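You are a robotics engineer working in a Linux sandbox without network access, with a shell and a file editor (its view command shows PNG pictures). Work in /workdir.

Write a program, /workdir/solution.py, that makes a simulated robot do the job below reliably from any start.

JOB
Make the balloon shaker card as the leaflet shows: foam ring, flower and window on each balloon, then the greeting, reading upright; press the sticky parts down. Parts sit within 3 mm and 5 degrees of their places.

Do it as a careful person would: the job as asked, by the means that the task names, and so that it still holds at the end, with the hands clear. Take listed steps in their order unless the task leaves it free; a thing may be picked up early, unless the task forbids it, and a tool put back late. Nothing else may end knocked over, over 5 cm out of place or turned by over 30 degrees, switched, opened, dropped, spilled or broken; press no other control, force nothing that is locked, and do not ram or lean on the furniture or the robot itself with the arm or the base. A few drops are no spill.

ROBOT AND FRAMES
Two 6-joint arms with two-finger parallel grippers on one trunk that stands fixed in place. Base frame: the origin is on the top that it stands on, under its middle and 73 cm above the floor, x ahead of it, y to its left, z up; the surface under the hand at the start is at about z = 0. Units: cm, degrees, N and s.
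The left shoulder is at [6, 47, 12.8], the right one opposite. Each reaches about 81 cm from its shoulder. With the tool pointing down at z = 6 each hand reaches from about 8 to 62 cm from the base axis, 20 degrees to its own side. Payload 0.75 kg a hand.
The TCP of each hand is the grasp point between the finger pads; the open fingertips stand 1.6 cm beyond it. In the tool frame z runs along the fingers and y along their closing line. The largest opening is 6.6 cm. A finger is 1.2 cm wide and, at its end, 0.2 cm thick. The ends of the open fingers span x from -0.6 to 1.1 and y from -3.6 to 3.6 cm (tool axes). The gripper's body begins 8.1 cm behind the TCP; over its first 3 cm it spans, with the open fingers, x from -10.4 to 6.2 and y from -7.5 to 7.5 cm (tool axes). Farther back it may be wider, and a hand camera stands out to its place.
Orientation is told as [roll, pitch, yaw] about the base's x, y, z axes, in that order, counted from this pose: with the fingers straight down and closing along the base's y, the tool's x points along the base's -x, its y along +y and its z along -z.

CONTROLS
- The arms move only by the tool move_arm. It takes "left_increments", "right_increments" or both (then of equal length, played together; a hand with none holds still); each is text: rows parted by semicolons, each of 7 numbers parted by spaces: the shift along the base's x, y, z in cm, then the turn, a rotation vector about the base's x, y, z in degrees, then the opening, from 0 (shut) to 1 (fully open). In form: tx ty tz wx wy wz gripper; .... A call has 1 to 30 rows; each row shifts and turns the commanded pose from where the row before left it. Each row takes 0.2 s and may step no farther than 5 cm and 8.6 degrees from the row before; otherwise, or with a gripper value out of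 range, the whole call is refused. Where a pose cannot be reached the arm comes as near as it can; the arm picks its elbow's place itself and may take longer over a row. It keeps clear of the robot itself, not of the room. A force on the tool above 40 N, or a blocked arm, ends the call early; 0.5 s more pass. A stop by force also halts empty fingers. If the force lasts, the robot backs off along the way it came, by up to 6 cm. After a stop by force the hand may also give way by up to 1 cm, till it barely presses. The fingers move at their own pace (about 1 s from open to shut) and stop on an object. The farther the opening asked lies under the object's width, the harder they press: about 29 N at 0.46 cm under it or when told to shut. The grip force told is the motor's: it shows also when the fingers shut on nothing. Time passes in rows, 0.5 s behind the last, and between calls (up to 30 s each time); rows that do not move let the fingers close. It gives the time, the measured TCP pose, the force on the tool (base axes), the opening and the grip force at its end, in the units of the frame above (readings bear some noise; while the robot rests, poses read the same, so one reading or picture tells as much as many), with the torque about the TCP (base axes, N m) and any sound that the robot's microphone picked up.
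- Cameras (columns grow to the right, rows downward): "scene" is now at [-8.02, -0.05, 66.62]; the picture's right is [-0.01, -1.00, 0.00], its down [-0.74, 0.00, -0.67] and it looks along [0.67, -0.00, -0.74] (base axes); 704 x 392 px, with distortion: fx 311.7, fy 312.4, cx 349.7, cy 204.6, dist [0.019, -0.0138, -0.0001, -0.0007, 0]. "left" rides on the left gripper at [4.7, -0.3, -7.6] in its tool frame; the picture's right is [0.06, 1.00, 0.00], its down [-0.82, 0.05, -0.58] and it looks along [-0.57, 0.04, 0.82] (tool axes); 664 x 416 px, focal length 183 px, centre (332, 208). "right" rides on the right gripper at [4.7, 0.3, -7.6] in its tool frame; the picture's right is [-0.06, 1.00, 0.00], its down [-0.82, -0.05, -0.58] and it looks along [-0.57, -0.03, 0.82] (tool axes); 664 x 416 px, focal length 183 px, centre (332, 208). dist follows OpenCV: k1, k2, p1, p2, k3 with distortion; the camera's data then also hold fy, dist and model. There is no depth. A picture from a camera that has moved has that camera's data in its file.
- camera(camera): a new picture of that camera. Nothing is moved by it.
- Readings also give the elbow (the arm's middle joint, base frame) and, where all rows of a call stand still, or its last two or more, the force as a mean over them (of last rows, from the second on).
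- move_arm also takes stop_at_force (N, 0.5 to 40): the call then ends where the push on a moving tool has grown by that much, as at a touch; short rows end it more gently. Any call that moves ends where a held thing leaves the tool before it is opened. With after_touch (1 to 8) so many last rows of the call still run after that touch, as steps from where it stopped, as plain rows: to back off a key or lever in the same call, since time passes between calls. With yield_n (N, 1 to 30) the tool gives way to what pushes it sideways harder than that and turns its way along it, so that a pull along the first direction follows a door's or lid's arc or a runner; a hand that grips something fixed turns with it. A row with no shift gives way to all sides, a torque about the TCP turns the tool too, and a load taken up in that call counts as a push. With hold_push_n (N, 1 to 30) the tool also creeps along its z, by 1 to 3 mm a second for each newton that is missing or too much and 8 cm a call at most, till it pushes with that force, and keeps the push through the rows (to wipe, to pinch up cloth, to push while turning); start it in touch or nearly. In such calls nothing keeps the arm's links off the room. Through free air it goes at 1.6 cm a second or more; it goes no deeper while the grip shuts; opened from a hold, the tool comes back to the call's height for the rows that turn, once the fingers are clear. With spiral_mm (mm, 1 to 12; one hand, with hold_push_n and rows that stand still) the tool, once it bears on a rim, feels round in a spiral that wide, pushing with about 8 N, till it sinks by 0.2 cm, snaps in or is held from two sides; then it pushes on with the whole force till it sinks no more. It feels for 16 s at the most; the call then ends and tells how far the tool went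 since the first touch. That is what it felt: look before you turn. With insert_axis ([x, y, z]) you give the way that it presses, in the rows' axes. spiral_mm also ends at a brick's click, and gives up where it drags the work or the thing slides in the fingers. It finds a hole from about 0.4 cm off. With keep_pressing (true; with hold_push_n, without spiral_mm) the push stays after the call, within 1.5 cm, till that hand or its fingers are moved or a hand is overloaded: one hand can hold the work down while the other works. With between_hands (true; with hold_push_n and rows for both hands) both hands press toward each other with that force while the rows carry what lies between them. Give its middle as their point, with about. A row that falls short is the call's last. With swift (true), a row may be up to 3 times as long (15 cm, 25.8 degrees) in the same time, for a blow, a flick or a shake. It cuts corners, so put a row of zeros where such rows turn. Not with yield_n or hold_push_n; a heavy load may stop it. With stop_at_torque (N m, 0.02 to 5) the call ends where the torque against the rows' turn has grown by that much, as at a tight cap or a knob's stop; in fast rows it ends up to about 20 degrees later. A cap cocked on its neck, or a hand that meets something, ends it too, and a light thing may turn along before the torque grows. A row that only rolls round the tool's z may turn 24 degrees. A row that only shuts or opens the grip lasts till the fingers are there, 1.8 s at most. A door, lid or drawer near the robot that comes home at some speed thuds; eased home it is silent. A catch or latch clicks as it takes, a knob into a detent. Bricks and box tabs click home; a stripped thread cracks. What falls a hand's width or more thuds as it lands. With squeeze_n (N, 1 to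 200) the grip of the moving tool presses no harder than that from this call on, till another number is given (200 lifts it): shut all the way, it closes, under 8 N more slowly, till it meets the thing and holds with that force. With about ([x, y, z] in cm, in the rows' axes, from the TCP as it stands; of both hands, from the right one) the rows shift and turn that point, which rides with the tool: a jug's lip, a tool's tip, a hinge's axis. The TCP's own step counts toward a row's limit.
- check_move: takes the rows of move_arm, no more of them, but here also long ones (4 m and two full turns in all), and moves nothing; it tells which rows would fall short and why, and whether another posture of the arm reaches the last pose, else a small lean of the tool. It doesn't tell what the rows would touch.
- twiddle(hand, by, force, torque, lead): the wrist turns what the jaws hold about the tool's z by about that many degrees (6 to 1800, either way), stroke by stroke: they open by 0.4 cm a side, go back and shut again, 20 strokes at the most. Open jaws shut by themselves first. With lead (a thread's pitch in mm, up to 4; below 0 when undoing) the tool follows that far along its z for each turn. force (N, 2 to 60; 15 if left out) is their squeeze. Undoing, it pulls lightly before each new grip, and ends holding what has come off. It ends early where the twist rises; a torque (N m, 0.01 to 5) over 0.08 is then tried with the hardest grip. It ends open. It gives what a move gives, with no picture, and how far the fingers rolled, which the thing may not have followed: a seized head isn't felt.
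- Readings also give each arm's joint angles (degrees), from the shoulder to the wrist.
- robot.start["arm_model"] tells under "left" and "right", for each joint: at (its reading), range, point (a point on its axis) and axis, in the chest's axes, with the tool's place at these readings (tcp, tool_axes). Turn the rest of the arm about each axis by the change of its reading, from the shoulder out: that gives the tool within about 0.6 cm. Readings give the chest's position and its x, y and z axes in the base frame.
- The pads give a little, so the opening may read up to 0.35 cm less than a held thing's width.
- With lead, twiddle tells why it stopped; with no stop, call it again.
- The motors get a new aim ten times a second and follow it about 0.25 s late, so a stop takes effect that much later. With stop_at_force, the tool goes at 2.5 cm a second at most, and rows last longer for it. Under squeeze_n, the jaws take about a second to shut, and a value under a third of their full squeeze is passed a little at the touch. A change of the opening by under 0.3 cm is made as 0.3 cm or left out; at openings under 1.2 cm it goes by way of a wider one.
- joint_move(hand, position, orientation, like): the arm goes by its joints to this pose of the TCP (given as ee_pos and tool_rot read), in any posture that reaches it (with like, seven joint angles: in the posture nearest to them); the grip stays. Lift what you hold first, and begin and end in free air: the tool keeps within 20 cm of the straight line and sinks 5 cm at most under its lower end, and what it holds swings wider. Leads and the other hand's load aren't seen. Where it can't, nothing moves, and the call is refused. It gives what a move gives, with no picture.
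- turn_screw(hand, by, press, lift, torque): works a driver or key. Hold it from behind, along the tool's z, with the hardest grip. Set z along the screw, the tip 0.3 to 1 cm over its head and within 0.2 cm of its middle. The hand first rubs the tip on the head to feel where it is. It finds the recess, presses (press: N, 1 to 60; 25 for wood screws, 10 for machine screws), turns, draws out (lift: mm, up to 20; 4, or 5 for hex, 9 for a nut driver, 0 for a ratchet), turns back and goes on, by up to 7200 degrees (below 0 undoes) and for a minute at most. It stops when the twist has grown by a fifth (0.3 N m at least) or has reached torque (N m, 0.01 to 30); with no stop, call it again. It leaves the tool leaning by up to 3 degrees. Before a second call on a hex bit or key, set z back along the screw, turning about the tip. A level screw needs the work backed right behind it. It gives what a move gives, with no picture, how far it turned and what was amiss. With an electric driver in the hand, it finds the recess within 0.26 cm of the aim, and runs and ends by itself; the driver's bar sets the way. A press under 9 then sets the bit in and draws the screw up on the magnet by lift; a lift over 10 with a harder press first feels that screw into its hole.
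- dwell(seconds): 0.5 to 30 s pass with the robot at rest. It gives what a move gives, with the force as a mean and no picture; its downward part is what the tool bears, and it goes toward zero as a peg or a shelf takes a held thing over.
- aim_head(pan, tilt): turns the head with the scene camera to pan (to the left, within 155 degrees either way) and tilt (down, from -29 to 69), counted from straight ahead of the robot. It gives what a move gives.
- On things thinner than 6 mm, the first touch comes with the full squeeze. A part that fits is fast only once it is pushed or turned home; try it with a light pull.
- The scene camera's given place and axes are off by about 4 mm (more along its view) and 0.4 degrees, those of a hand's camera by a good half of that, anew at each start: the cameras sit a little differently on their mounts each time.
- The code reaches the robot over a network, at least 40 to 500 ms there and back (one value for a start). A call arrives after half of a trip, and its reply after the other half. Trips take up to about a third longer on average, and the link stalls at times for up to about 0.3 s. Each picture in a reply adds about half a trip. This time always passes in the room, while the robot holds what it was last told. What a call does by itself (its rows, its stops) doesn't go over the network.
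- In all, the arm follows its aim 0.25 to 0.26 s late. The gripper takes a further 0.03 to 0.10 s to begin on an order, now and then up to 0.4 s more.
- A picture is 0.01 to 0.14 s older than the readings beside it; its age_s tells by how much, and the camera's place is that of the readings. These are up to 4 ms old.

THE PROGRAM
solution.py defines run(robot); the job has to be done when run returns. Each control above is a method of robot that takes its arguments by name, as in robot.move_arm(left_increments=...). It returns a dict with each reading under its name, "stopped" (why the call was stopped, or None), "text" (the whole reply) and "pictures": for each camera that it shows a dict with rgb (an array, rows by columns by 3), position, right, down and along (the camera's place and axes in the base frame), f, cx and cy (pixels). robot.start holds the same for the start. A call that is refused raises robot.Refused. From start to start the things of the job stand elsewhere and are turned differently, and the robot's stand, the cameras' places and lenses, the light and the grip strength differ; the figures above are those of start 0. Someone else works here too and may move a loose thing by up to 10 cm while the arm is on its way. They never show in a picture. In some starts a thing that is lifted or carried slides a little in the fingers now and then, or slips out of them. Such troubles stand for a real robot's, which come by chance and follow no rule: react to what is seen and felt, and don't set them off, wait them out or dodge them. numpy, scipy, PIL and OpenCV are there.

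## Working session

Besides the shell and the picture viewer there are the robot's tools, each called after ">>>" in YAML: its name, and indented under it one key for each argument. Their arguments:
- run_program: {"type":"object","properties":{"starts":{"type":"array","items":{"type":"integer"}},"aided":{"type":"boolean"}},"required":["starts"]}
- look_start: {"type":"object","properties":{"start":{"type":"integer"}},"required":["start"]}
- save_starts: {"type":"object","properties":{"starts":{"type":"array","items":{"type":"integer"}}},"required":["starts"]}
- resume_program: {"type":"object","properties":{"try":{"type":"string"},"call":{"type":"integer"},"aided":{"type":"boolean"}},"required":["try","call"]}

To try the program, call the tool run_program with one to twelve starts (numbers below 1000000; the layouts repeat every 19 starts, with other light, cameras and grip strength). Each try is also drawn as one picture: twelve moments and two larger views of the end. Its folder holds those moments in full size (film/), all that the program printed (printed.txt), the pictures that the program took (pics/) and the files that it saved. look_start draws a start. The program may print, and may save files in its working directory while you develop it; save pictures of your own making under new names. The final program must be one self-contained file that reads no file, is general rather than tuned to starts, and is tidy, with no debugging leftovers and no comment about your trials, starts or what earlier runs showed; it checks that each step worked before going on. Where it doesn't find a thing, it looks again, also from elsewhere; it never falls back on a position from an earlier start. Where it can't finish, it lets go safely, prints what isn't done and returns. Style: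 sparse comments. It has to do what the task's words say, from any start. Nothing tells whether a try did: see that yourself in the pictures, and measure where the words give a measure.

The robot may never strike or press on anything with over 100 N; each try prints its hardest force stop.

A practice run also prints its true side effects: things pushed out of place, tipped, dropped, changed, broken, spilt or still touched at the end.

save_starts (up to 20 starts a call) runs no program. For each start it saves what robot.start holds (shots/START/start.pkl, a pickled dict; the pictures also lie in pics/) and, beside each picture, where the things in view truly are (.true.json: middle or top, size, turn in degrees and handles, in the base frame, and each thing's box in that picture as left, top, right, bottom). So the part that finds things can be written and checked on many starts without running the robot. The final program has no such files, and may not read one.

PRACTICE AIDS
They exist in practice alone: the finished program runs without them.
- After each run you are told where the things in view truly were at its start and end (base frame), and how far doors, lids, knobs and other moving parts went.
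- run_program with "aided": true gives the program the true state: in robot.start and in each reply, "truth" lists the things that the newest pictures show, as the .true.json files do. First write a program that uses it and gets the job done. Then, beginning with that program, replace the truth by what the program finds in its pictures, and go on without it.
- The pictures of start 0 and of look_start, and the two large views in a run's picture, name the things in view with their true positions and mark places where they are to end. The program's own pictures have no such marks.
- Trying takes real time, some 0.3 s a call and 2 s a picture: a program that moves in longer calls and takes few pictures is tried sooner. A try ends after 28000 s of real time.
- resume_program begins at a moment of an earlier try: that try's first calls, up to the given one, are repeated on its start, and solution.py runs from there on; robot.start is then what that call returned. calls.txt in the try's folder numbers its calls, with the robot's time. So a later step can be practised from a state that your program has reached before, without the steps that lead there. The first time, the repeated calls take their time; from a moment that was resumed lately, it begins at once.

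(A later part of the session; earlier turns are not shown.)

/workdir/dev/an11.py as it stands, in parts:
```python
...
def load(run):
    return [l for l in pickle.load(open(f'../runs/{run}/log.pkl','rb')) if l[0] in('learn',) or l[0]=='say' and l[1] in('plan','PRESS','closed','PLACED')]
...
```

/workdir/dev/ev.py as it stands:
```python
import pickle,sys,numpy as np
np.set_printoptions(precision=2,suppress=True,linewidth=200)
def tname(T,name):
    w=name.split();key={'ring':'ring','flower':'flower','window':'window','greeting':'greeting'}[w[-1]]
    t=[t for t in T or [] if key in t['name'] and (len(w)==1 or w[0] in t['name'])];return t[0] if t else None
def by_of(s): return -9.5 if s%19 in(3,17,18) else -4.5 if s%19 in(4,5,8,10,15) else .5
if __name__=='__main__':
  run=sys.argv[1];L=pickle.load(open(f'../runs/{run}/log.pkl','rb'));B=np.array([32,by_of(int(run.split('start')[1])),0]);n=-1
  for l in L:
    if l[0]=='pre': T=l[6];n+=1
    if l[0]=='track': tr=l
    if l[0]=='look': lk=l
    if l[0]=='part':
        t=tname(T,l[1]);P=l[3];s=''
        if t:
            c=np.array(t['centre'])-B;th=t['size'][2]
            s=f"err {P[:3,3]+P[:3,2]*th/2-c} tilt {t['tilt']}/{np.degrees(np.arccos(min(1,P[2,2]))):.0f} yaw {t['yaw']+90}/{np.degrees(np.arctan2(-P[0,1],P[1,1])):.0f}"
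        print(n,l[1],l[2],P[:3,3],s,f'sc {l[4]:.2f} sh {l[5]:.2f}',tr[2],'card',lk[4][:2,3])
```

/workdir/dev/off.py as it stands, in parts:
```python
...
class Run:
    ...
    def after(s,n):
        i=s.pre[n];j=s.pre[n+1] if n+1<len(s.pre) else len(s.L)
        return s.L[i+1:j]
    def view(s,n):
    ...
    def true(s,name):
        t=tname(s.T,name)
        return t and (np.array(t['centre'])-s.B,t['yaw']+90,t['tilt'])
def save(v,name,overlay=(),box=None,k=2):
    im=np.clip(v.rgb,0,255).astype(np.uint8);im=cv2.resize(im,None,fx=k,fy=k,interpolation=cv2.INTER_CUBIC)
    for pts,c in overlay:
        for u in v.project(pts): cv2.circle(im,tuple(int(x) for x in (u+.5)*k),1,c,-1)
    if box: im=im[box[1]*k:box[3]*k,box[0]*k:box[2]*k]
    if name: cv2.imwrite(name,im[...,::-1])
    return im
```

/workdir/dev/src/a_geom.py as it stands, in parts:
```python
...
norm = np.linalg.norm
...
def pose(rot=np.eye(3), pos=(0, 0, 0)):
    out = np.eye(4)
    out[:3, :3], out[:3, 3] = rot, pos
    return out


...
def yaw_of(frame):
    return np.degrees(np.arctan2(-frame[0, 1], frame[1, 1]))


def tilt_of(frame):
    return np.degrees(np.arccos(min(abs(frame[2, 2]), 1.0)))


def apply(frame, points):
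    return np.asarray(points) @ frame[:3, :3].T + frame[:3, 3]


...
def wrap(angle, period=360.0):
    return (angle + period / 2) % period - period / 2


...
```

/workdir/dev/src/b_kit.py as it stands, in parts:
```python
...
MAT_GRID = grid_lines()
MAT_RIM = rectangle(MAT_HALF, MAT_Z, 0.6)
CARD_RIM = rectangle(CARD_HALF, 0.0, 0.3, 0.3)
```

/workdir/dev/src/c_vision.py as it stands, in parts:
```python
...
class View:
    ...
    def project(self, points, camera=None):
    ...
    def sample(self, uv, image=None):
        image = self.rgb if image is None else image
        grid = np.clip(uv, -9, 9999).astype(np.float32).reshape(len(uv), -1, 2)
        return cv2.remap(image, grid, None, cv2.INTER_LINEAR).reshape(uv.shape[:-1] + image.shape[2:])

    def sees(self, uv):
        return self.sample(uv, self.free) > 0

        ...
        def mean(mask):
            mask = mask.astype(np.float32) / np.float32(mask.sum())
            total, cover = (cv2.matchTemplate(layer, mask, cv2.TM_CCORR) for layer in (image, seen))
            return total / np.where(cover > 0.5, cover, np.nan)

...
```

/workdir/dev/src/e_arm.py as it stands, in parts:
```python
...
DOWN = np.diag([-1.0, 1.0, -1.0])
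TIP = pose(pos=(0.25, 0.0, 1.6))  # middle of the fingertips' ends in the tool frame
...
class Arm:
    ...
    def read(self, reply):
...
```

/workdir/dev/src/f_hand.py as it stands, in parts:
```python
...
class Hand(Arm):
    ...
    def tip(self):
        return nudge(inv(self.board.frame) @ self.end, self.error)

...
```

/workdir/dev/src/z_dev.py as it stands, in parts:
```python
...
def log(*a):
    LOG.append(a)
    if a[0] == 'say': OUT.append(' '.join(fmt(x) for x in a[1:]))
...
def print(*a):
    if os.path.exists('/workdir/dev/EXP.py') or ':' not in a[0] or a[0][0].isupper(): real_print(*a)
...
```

View /tmp/a.png

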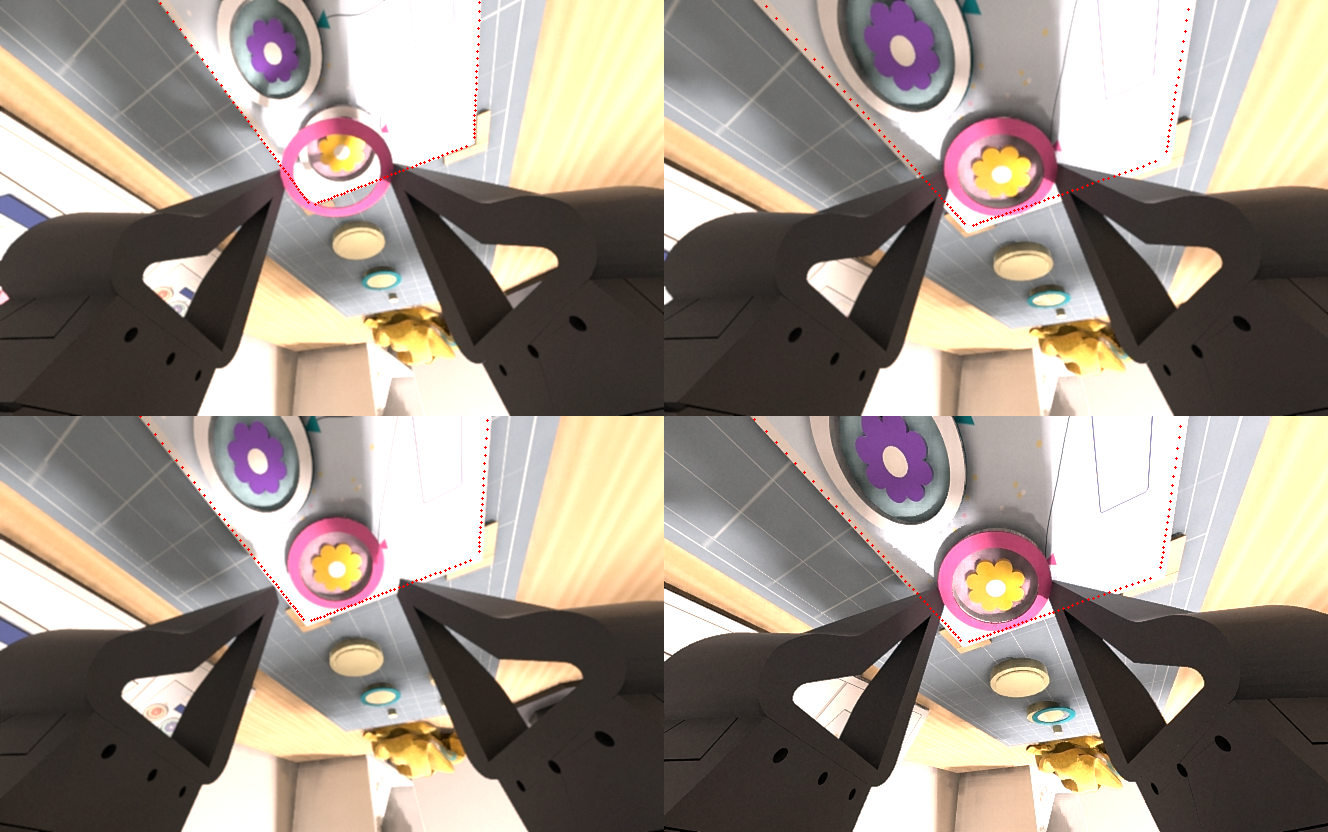

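```bash
cd /workdir/dev; cat > t3.py <<'EOF'
from off import *
R=Run('025_start14')
for n in range(53,68):
    v,b=R.view(n);print(n,R.load,R.tip[:3,3],[l[1:] for l in R.after(n) if l[0]=='track'],[l[3] for l in R.after(n) if l[0]=='look'],b.card[:2,3],yaw_of(b.card),[t['centre'] for t in R.T if 'printed' in t['name']])
v,b=R.view(60)
save(v,'/tmp/a.png',[(apply(b.card,CARD_RIM[:,0]),(255,0,0)),(MAT_GRID[:,0],(0,255,0)),(MAT_RIM[:,0],(0,0,255))],k=2)
EOF
python3 t3.py
```

```text
53 None [-1.44 -5.82  4.34] [(array([252.,  57.,  84.]), array([151,  40,  82]), array([ 0.  , -0.  , -0.04]))] [array([-0.67, -0.15, -0.11, -0.88, -0.73, -2.49])] [-2.83  0.  ] -0.16395450339755324 [[29.2, 0.6, 1.8]]
54 None [  1.34 -23.45   5.82] [(array([576.,  78.,  94.]), array([344,  50,  76]), array([0.05, 0.01, 0.01]))] [array([-0.67, -0.14,  0.13,  0.88,  1.19, -3.67])] [-2.83  0.  ] -0.16395450339755324 [[29.2, 0.6, 1.8]]
55 None [  1.74 -23.26   3.4 ] [(array([458.,  69.,  92.]), array([265,  34,  74]), array([0.05, 0.01, 0.  ]))] [array([-0.63, -0.12,  0.09,  0.94,  1.31, -3.67])] [-2.83  0.  ] -0.16395450339755324 [[29.2, 0.6, 1.8]]
56 pink window [  1.46 -23.4    5.99] [(array([467.,  77.,  85.]), array([295,  50,  73]), array([0.05, 0.01, 0.01]))] [array([-0.63, -0.1 ,  0.13,  0.89,  1.19, -3.62])] [-2.83  0.  ] -0.16395450339755324 [[29.2, 0.6, 1.8]]
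57 pink window [-0.6   5.02  5.35] [(array([390.,  86.,  61.]), array([195,  27,  30]), array([0.02, 0.01, 0.  ]))] [array([-0.42, -0.17,  0.26,  0.7 ,  1.33, -3.2 ])] [-2.83  0.  ] -0.16395450339755324 [[29.2, 0.6, 1.8]]
58 pink window [-0.82  5.43  2.84] [(array([251.,  80.,  62.]), array([131,  28,  54]), array([0.  , 0.02, 0.07]))] [array([-0.38, -0.16,  0.24,  0.76,  1.32, -3.37])] [-2.82  0.02] -0.09062734074304477 [[29.2, 0.6, 1.8]]
59 pink window [-0.82  5.42  2.53] [(array([237.,  79.,  64.]), array([129,  26,   0]), array([0., 0., 0.]))] [array([-0.4 , -0.17,  0.24,  0.69,  1.51, -3.44])] [-2.82  0.02] -0.09062734074304477 [[29.2, 0.6, 2.0]]
60 None [-0.8   5.47  4.7 ] [(array([387.,  90.,  95.]), array([191,  32,   7]), array([0.08, 0.  , 0.04]))] [array([-0.41, -0.18,  0.24,  0.72,  1.46, -3.31])] [-2.82  0.02] -0.09062734074304477 [[29.2, 0.6, 1.9]]
61 None [-0.48  5.04  4.06] [(array([254.,  32., 133.]), array([172,  15,  99]), array([0.05, 0.04, 0.06]))] [array([-0.49, -0.16, -0.07, -0.77, -0.62, -2.37])] [-2.77  0.07] -0.03487192831978938 [[29.2, 0.6, 1.9]]
62 None [-0.73  4.85  3.87] [(array([340.,  21.,  78.]), array([209,  20,  77]), array([-0.01, -0.06,  0.06]))] [array([-0.56, -0.22, -0.09, -0.85, -0.48, -2.32])] [-2.78  0.01] 0.020912496915488094 [[29.2, 0.5, 1.8]]
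63 None [-0.87  5.31  4.27] [(array([364.,  21.,  79.]), array([216,  21,  77]), array([-0.  ,  0.01,  0.02]))] [array([-0.56, -0.23, -0.09, -0.87, -0.37, -2.32])] [-2.78  0.02] 0.04093713875377532 [[29.2, 0.5, 1.8]]
64 None [ 2.07 23.4   6.29] [(array([634.,  81.,  79.]), array([386,  57,  73]), array([0.  , 0.  , 0.04]))] [array([-0.3 , -0.11,  0.  , -0.87, -0.86, -2.36])] [-2.78  0.02] 0.04093713875377532 [[29.2, 0.5, 1.8]]
65 None [ 1.63 23.48  3.5 ] [(array([512.,  74.,  75.]), array([284,  27,  69]), array([0.  , 0.  , 0.05]))] [array([-0.3 , -0.1 ,  0.02, -0.87, -0.81, -2.24])] [-2.78  0.02] 0.04093713875377532 [[29.2, 0.5, 1.8]]
66 teal window [ 1.35 23.6   6.04] [(array([536.,  78.,  68.]), array([351,  40,  62]), array([0.  , 0.  , 0.04]))] [array([-0.28, -0.12,  0.  , -0.92, -0.85, -2.27])] [-2.78  0.02] 0.04093713875377532 [[29.2, 0.5, 1.8]]
67 teal window [-0.32 -0.46  5.39] [(array([398.,  72.,  99.]), array([242,  50,  95]), array([-0.05, -0.03, -0.02]))] [array([-0.59, -0.16, -0.13, -1.04, -0.64, -2.48])] [-2.83 -0.01] 0.020968874628995927 [[29.2, 0.5, 1.8]]
```

View /tmp/a.png

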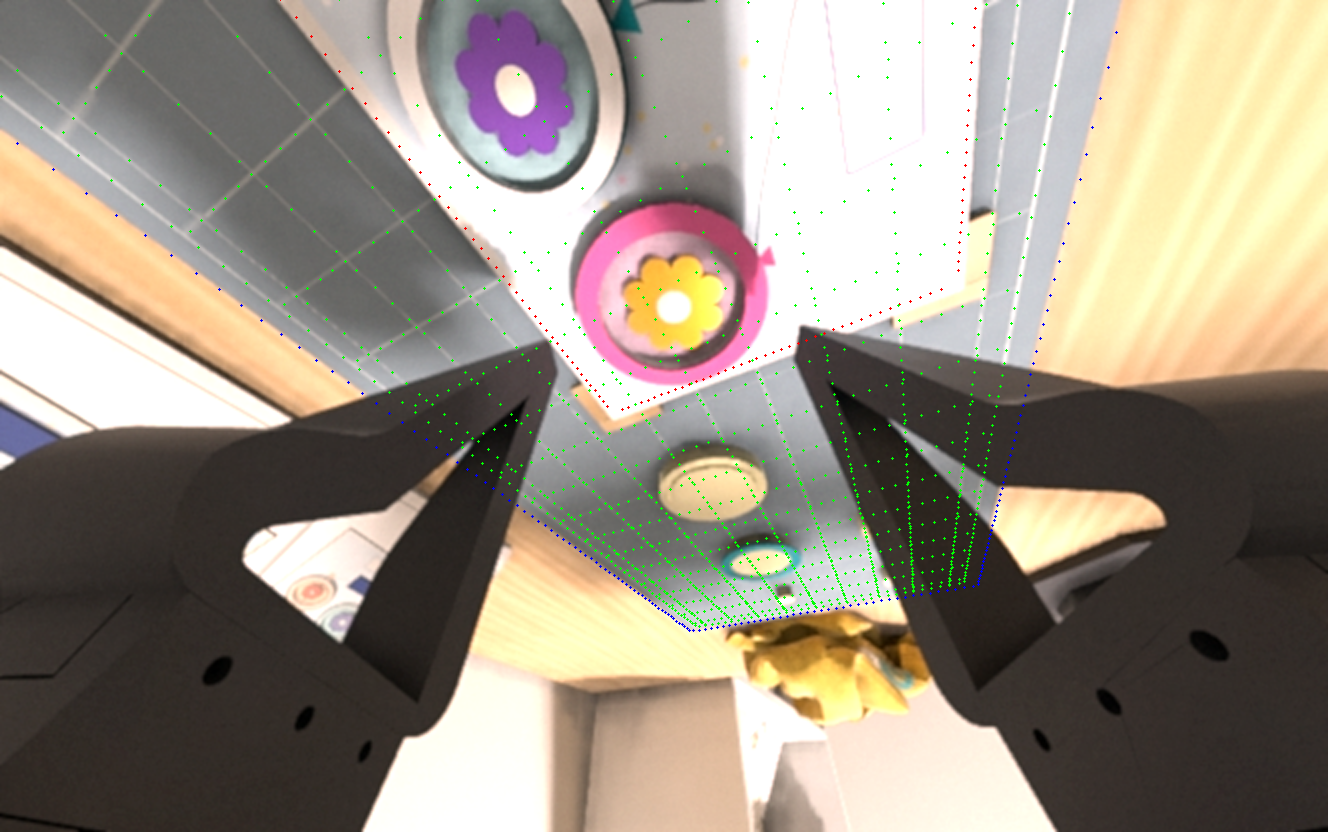

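```bash
cd /workdir/dev; cat > t4.py <<'EOF'
from off import *
def end(r,s): return pose(Rotation.from_euler('xyz',r[s+'_tool_rot'],degrees=True).as_matrix()@DOWN,r[s+'_ee_pos'])@TIP
def show(run,ns):
  R=Run(run)
  for n in ns:
    l=R.L[R.pre[n]];T=l[6]
    print('LOOK',n,l[8],[(t['name'][:12],t['centre'],t['tilt']) for t in T if 'printed' in t['name'] or 'pink' in t['name']])
    for l in R.after(n):
        if l[0]=='look': print('   tip',l[2][:3,3],'err',l[3]);e=l[3]
        if l[0]=='part': print('   part',l[2],l[3][:3,3],'tilt %.1f'%tilt_of(l[3]))
        if l[0]=='say': print('   ',*l[1:])
        if l[0]=='move':
            r=l[3];s=l[1];print('      move z',round(end(r,s)[2,3]+e[2],2),'F',r[s+'_wrist_force'],r['stopped'],[ (t['centre'],t['tilt']) for t in r.get('truth') or [] if 'printed' in t['name']])
show('025_start14',range(57,61))
show('027_start104',range(132,136))
EOF
python3 t4.py
```

```text
LOOK 57 pink window [('pink balloon', [31.4, 5.5, 5.6], 1), ('printed ball', [29.2, 0.6, 1.8], 0)]
   tip [-0.6   5.02  5.35] err [-0.42 -0.17  0.26  0.7   1.33 -3.2 ]
   part held [-0.57  4.99  5.54] tilt 1.2
      move z 3.26 F [7.9, 17.2, 0.9] None [([29.2, 0.6, 1.8], 0)]
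      settle [-0.01 -0.09  0.   -0.13  0.34  0.15] 0.444714829043431
      move z 2.86 F [3.8, 7.4, -0.6] None [([29.2, 0.6, 1.8], 0)]
      settle [ 0.06 -0.03 -0.    0.04  0.06  0.1 ] 0.044666448468093194
LOOK 58 pink window [('pink balloon', [31.2, 5.9, 3.1], 0), ('printed ball', [29.2, 0.6, 1.8], 0)]
   tip [-0.82  5.43  2.84] err [-0.38 -0.16  0.24  0.76  1.32 -3.37]
   part held [-0.83  5.37  3.05] tilt 0.3
      settle [0.04 0.02 0.   0.03 0.06 0.34] 0.45258935399228045
      move z 2.73 F [-1.8, -5.0, -1.3] None [([29.2, 0.6, 1.8], 0)]
      settle [ 0.04 -0.01  0.    0.21 -0.01  0.33] 0.3427127365825528
      move z 2.17 F [-1.8, -5.2, -3.2] None [([29.2, 0.5, 1.8], 0)]
      settle [ 0.04 -0.02  0.   -0.19  0.18  0.33] -0.21723627488623617
      move z 2.53 F [6.0, 10.6, 0.7] None [([29.2, 0.6, 2.0], 1)]
      settle [-0.01 -0.05 -0.   -0.27  0.21  0.34] 0.14262555088901993
LOOK 59 pink window [('pink balloon', [31.2, 5.9, 2.7], 1), ('printed ball', [29.2, 0.6, 2.0], 1)]
   tip [-0.82  5.42  2.53] err [-0.4  -0.17  0.24  0.69  1.51 -3.44]
   part held [-0.83  5.36  2.76] tilt 1.8
    down [ 0.01 -0.04 -0.13 -0.21  0.01  0.41]
      move z 2.34 F [7.6, 16.6, -0.1] None [([29.2, 0.6, 1.9], 1)]
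      move z 4.69 F [7.5, 15.7, 2.4] None [([29.2, 0.6, 1.9], 1)]
LOOK 60 None [('pink balloon', [31.2, 5.9, 2.6], 1), ('printed ball', [29.2, 0.6, 1.9], 1)]
   tip [-0.8   5.47  4.7 ] err [-0.41 -0.18  0.24  0.72  1.46 -3.31]
   part lie [-0.81  5.42  2.3 ] tilt 0.0
    PLACED pink window 0.09852050680365458 0.0
    == press pink window 267
      move z 6.06 F [4.6, 7.7, 1.0] None [([29.2, 0.6, 1.9], 1)]
      move z 14.49 F [2.9, 8.1, 2.9] None [([29.2, 0.6, 1.9], 1)]
      move z 12.65 F [-5.4, 8.5, -3.8] None [([29.2, 0.6, 1.9], 1)]
      move z 6.22 F [-5.4, 9.7, -3.1] None [([29.2, 0.6, 1.9], 1)]
      move z 4.35 F [5.5, -9.7, 1.5] None [([29.2, 0.6, 1.9], 1)]
      move z 4.37 F [-5.8, 8.8, -2.3] None [([29.2, 0.6, 1.9], 1)]
LOOK 132 pink window [('pink balloon', [31.2, 5.6, 6.1], 1), ('printed ball', [29.2, 0.5, 1.8], 0)]
   tip [-0.78  5.35  5.9 ] err [ 0.3   0.43  0.09 -0.31 -2.17  2.67]
   part held [-0.87  5.14  6.06] tilt 0.3
      move z 3.02 F [1.9, 3.9, -1.4] None [([29.2, 0.5, 1.8], 0)]
      settle [ 0.2   0.03 -0.   -0.2  -0.23 -0.29] 0.17401568126303069
      move z 3.08 F [7.8, 15.7, 0.8] None [([29.2, 0.5, 1.8], 0)]
      settle [ 0.01 -0.17  0.   -0.71  0.06 -0.01] 0.23367051966448127
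      move z 3.12 F [-2.0, -5.7, -4.2] None [([29.2, 0.5, 1.8], 0)]
      settle [ 0.   -0.15  0.   -0.67  0.05 -0.01] 0.2736705196644813
      move z 3.2 F [-4.3, -8.6, -4.4] None [([29.2, 0.5, 1.8], 0)]
      settle [ 0.04 -0.01  0.   -0.19 -0.05  0.02] 0.3536384752049231
      move z 3.01 F [-4.7, -7.7, -2.9] None [([29.2, 0.5, 1.8], 0)]
      settle [-0.03 -0.09 -0.   -0.47  0.2   0.04] 0.1635348087340902
LOOK 133 pink window [('pink balloon', [31.4, 6.0, 3.2], 1), ('printed ball', [29.2, 0.5, 1.8], 0)]
   tip [-0.61  5.73  2.99] err [ 0.32  0.45  0.08 -0.23 -2.21  2.79]
   part held [-0.68  5.51  3.15] tilt 0.7
      settle [-0.05 -0.08  0.   -0.41  0.17 -0.06] 0.5538875873989819
      move z 2.24 F [4.1, 8.7, 0.3] None [([29.2, 0.5, 1.8], 0)]
      settle [-0.1  -0.08  0.   -0.33  0.19 -0.03] -0.19572336391609557
      move z 2.24 F [-3.6, -7.5, -2.8] None [([29.2, 0.5, 1.8], 0)]
      settle [-0.    0.08  0.    0.1  -0.09 -0.03] -0.19521604983149476
      move z 2.26 F [4.7, 10.6, 0.8] None [([29.2, 0.5, 1.8], 0)]
      settle [ 0.02  0.05  0.   -0.07 -0.02 -0.04] -0.1753922106722623
      move z 2.46 F [-2.4, -6.1, -2.5] None [([29.2, 0.5, 1.9], 1)]
      settle [ 0.01  0.04 -0.   -0.01 -0.06 -0.04] 0.02452709976904721
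LOOK 134 pink window [('pink balloon', [31.2, 5.8, 2.7], 1), ('printed ball', [29.2, 0.5, 1.9], 1)]
   tip [-0.74  5.54  2.47] err [ 0.3   0.47  0.09 -0.25 -2.05  2.73]
   part held [-0.8   5.34  2.68] tilt 2.2
    down [ 0.02  0.01 -0.02  0.02 -0.23  0.02]
      move z 2.5 F [3.2, 5.9, 0.3] None [([29.2, 0.5, 1.8], 0)]
      move z 4.56 F [-0.8, -3.2, -1.6] None [([29.2, 0.5, 1.8], 0)]
LOOK 135 None [('pink balloon', [31.2, 5.8, 2.4], 0), ('printed ball', [29.2, 0.5, 1.8], 0)]
   tip [-0.61  5.51  4.53] err [ 0.29  0.45  0.06 -0.36 -2.11  2.71]
   part lie [-0.79  5.36  2.3 ] tilt 0.0
    PLACED pink window 0.00424870465535012 0.0
    == press pink window 614
      move z 5.97 F [-1.0, -1.1, -1.1] None [([29.2, 0.5, 1.8], 0)]
      move z 13.99 F [-2.3, -5.5, -4.7] None [([29.2, 0.5, 1.8], 0)]
      move z 12.13 F [-0.2, 0.6, -0.9] None [([29.2, 0.5, 1.8], 0)]
      move z 6.02 F [-5.2, 7.8, -2.7] None [([29.2, 0.5, 1.8], 0)]
      move z 3.85 F [4.5, -5.2, 0.5] None [([29.2, 0.5, 1.8], 0)]
      move z 3.84 F [3.3, -4.8, 0.6] None [([29.2, 0.5, 1.8], 0)]
```

```bash
cd /workdir/dev; cat > t5.py <<'EOF'
import pickle,sys,numpy as np,glob
from ev import tname,by_of
np.set_printoptions(precision=2,suppress=True,linewidth=200)
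rows=[]
for run in sorted(glob.glob('../runs/0*')):
    try: L=pickle.load(open(f'{run}/log.pkl','rb'))
    except Exception as e: continue
    B=np.array([32,by_of(int(run.split('start')[1])),0]);n=-1
    for l in L:
        if l[0]=='pre': T=l[6];n+=1
        if l[0]=='part' and l[2]!='held':
            t=tname(T,l[1]);P=l[3]
            d=np.linalg.norm((np.array(t['centre'])-B-P[:3,3])[:2]) if t else 99
            rows.append((run[8:],n,l[1],l[2],round(float(l[5]),2),round(float(d),2),abs(P[1,3])<9))
for k in('ring','flower','window','greeting'):
  for card in(False,True):
    a=[r for r in rows if k in r[2] and r[6]==card]
    h=[r for r in a if r[5]<0.25];e=[r for r in a if r[5]>=0.25]
    print(k,'card' if card else 'off',len(h),'share',np.percentile([r[4] for r in h],[0,2,10,50]),'err',np.percentile([r[5] for r in h],[50,90,100]),'wrong:',[(r[0],r[1],r[3],r[4],r[5]) for r in e if r[4]>0.2])
    print('     weak:',[(r[0],r[1],r[3],r[4]) for r in h if r[4]<0.45])
EOF
python3 t5.py
```

```text
ring off 112 share [0.43 0.53 0.62 0.69] err [0.02 0.06 0.17] wrong: [('027_start102', 1, 'lie', 0.31, 29.99), ('027_start102', 2, 'lie', 0.28, 30.06)]
     weak: [('027_start102', 7, 'astray', 0.44), ('027_start102', 8, 'astray', 0.43)]
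ring card 176 share [0.33 0.42 0.46 0.57] err [0.04 0.07 0.1 ] wrong: []
     weak: [('018_start6', 24, 'lie', 0.43), ('018_start7', 24, 'lie', 0.33), ('019_start10', 24, 'lie', 0.43), ('019_start12', 17, 'lie', 0.44), ('019_start12', 25, 'lie', 0.44), ('019_start8', 16, 'lie', 0.44), ('019_start9', 16, 'lie', 0.44), ('025_start14', 29, 'lie', 0.43), ('027_start101', 36, 'lie', 0.44), ('027_start101', 37, 'lie', 0.38), ('027_start101', 51, 'lie', 0.4), ('027_start101', 53, 'lie', 0.42), ('027_start102', 58, 'lie', 0.43), ('027_start103', 30, 'lie', 0.43), ('027_start104', 58, 'lie', 0.43)]
flower off 122 share [0.   0.   0.53 0.93] err [0.03 0.1  0.14] wrong: []
     weak: [('018_start6', 26, 'lie', 0.35), ('018_start6', 27, 'lie', 0.33), ('018_start7', 26, 'lie', 0.36), ('018_start7', 27, 'lie', 0.36), ('018_start7', 39, 'lie', 0.42), ('027_start101', 79, 'astray', 0.0), ('027_start101', 85, 'astray', 0.0), ('027_start101', 102, 'astray', 0.0), ('027_start101', 108, 'astray', 0.0), ('027_start101', 114, 'astray', 0.0)]
flower card 50 share [0.29 0.35 0.54 0.98] err [0.08 0.13 0.16] wrong: []
     weak: [('018_start6', 31, 'lie', 0.29), ('018_start7', 31, 'lie', 0.35)]
window off 128 share [0.54 0.59 0.69 0.84] err [0.02 0.05 0.13] wrong: [('027_start102', 149, 'astray', 0.68, 0.31)]
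     weak: []
window card 149 share [0.43 0.69 0.77 0.88] err [0.05 0.08 0.14] wrong: []
     weak: [('025_start14', 60, 'lie', 0.43)]
greeting off 27 share [0.89 0.91 0.97 1.  ] err [0.03 0.04 0.06] wrong: []
     weak: []
greeting card 38 share [0.51 0.52 0.55 0.69] err [0.07 0.14 0.18] wrong: [('027_start103', 161, 'astray', 0.45, 1.19)]
     weak: []
```

```bash
cd /workdir/dev; cat > t6.py <<'EOF'
from off import *
import os
tiles=[]
for run in sorted(os.listdir('../runs')):
    if run.startswith('026') or run[:3] in('021','022','023','024'): continue
    R=Run(run);out=[]
    for n in range(len(R.pre)):
        ps=[l for l in R.after(n) if l[0]=='part' and l[1]=='greeting']
        if not ps or ps[-1][5]<0.3: continue
        l=R.L[R.pre[n]]
        if len(l)<11:
            R.L[R.pre[n]]=tuple(l)+([{}]*10,)*(11-len(l))
        try: v,b=R.view(n)
        except Exception as e: print(e);continue
        p=R.P['greeting'];p.pose=ps[-1][3];t=R.true('greeting')
        x,y=np.meshgrid(np.linspace(-0.25,0.25,7),np.linspace(-1,1,41))
        uv=v.project(apply(p.pose,np.stack([x,y,np.full_like(x,p.thick)],-1)))
        ink=gaussian_filter1d(v.sample(uv)[...,0].mean(1),2.0)
        out.append('%s%.2f%s'%(ps[-1][2][0],ink[:20].min()/ink[21:].min(),'' if v.sees(uv).all() else '?')+('!' if t and abs(wrap(t[1]-yaw_of(p.pose)))>90 else ''))
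        if run in('019_start8','027_start103','018_start6') and len(out)%2:
            x,y=np.meshgrid(np.linspace(1,-1,40),np.linspace(4.4,-4.4,176),indexing='ij')
            tiles.append(np.clip(v.sample(v.project(apply(p.pose,np.stack([x,y,np.full_like(x,p.thick)],-1)))),0,255).astype(np.uint8))
    print(run,*out)
while len(tiles)%3: tiles.append(tiles[0]*0)
im=np.vstack([np.hstack(tiles[i:i+3]) for i in range(0,len(tiles),3)])
cv2.imwrite('/tmp/a.png',cv2.resize(im,None,fx=2,fy=2)[...,::-1])
EOF
python3 t6.py
```

```text
Traceback (most recent call last):
  File "/workdir/dev/t6.py", line 6, in <module>
    R=Run(run);out=[]
  File "/workdir/dev/off.py", line 10, in __init__
    s.start=pickle.load(open(f'../runs/{run}/ckpt.pkl','rb'))['start']
                        ~~~~^^^^^^^^^^^^^^^^^^^^^^^^^^^^^^^^
FileNotFoundError: [Errno 2] No such file or directory: '../runs/018_start6/ckpt.pkl'
```

View /tmp/a.png

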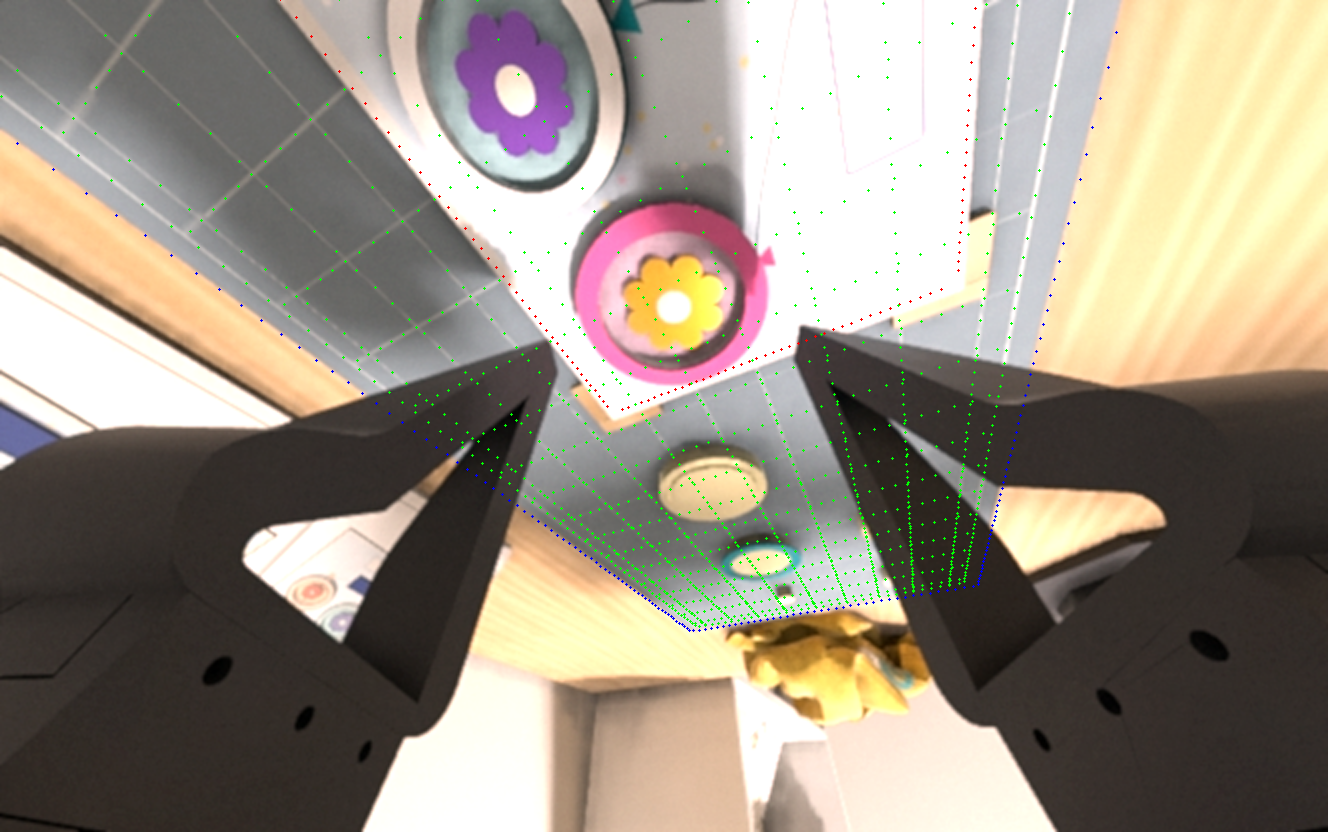

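```bash
cd /workdir/dev; python3 - <<'EOF'
s=open('off.py').read()
s=s.replace("s.start=pickle.load(open(f'../runs/{run}/ckpt.pkl','rb'))['start']",
"""k=f'../runs/{run}/ckpt.pkl'
        s.start=pickle.load(open(k if os.path.exists(k) else '../runs/025_start14/ckpt.pkl','rb'))['start']""").replace("import pickle,","import os,pickle,")
open('off.py','w').write(s)
s=open('t6.py').read()
s=s.replace("if run.startswith('026') or run[:3] in('021','022','023','024'): continue","if run[:3] not in('025','027'): continue").replace("if run in('019_start8','027_start103','018_start6') and len(out)%2:","if 1:")
open('t6.py','w').write(s)
EOF
python3 t6.py
```

```text
025_start14 l1.68 l1.73 h1.72 h1.60 h1.64 h1.63 l1.60 l2.19 l2.08? l1.80?
027_start101
027_start102 l1.83 l1.71 h1.67 a1.63 a1.77 a1.76 h1.51 h1.66 h1.63 h1.61 l1.72 l1.97 l1.89? l1.90?
027_start103 l1.74 l1.72 h1.65 a0.52 a1.72 a1.68 h1.50 h1.59 h1.60 h1.54 l1.61 l1.75 l1.44? l1.47
027_start104
```

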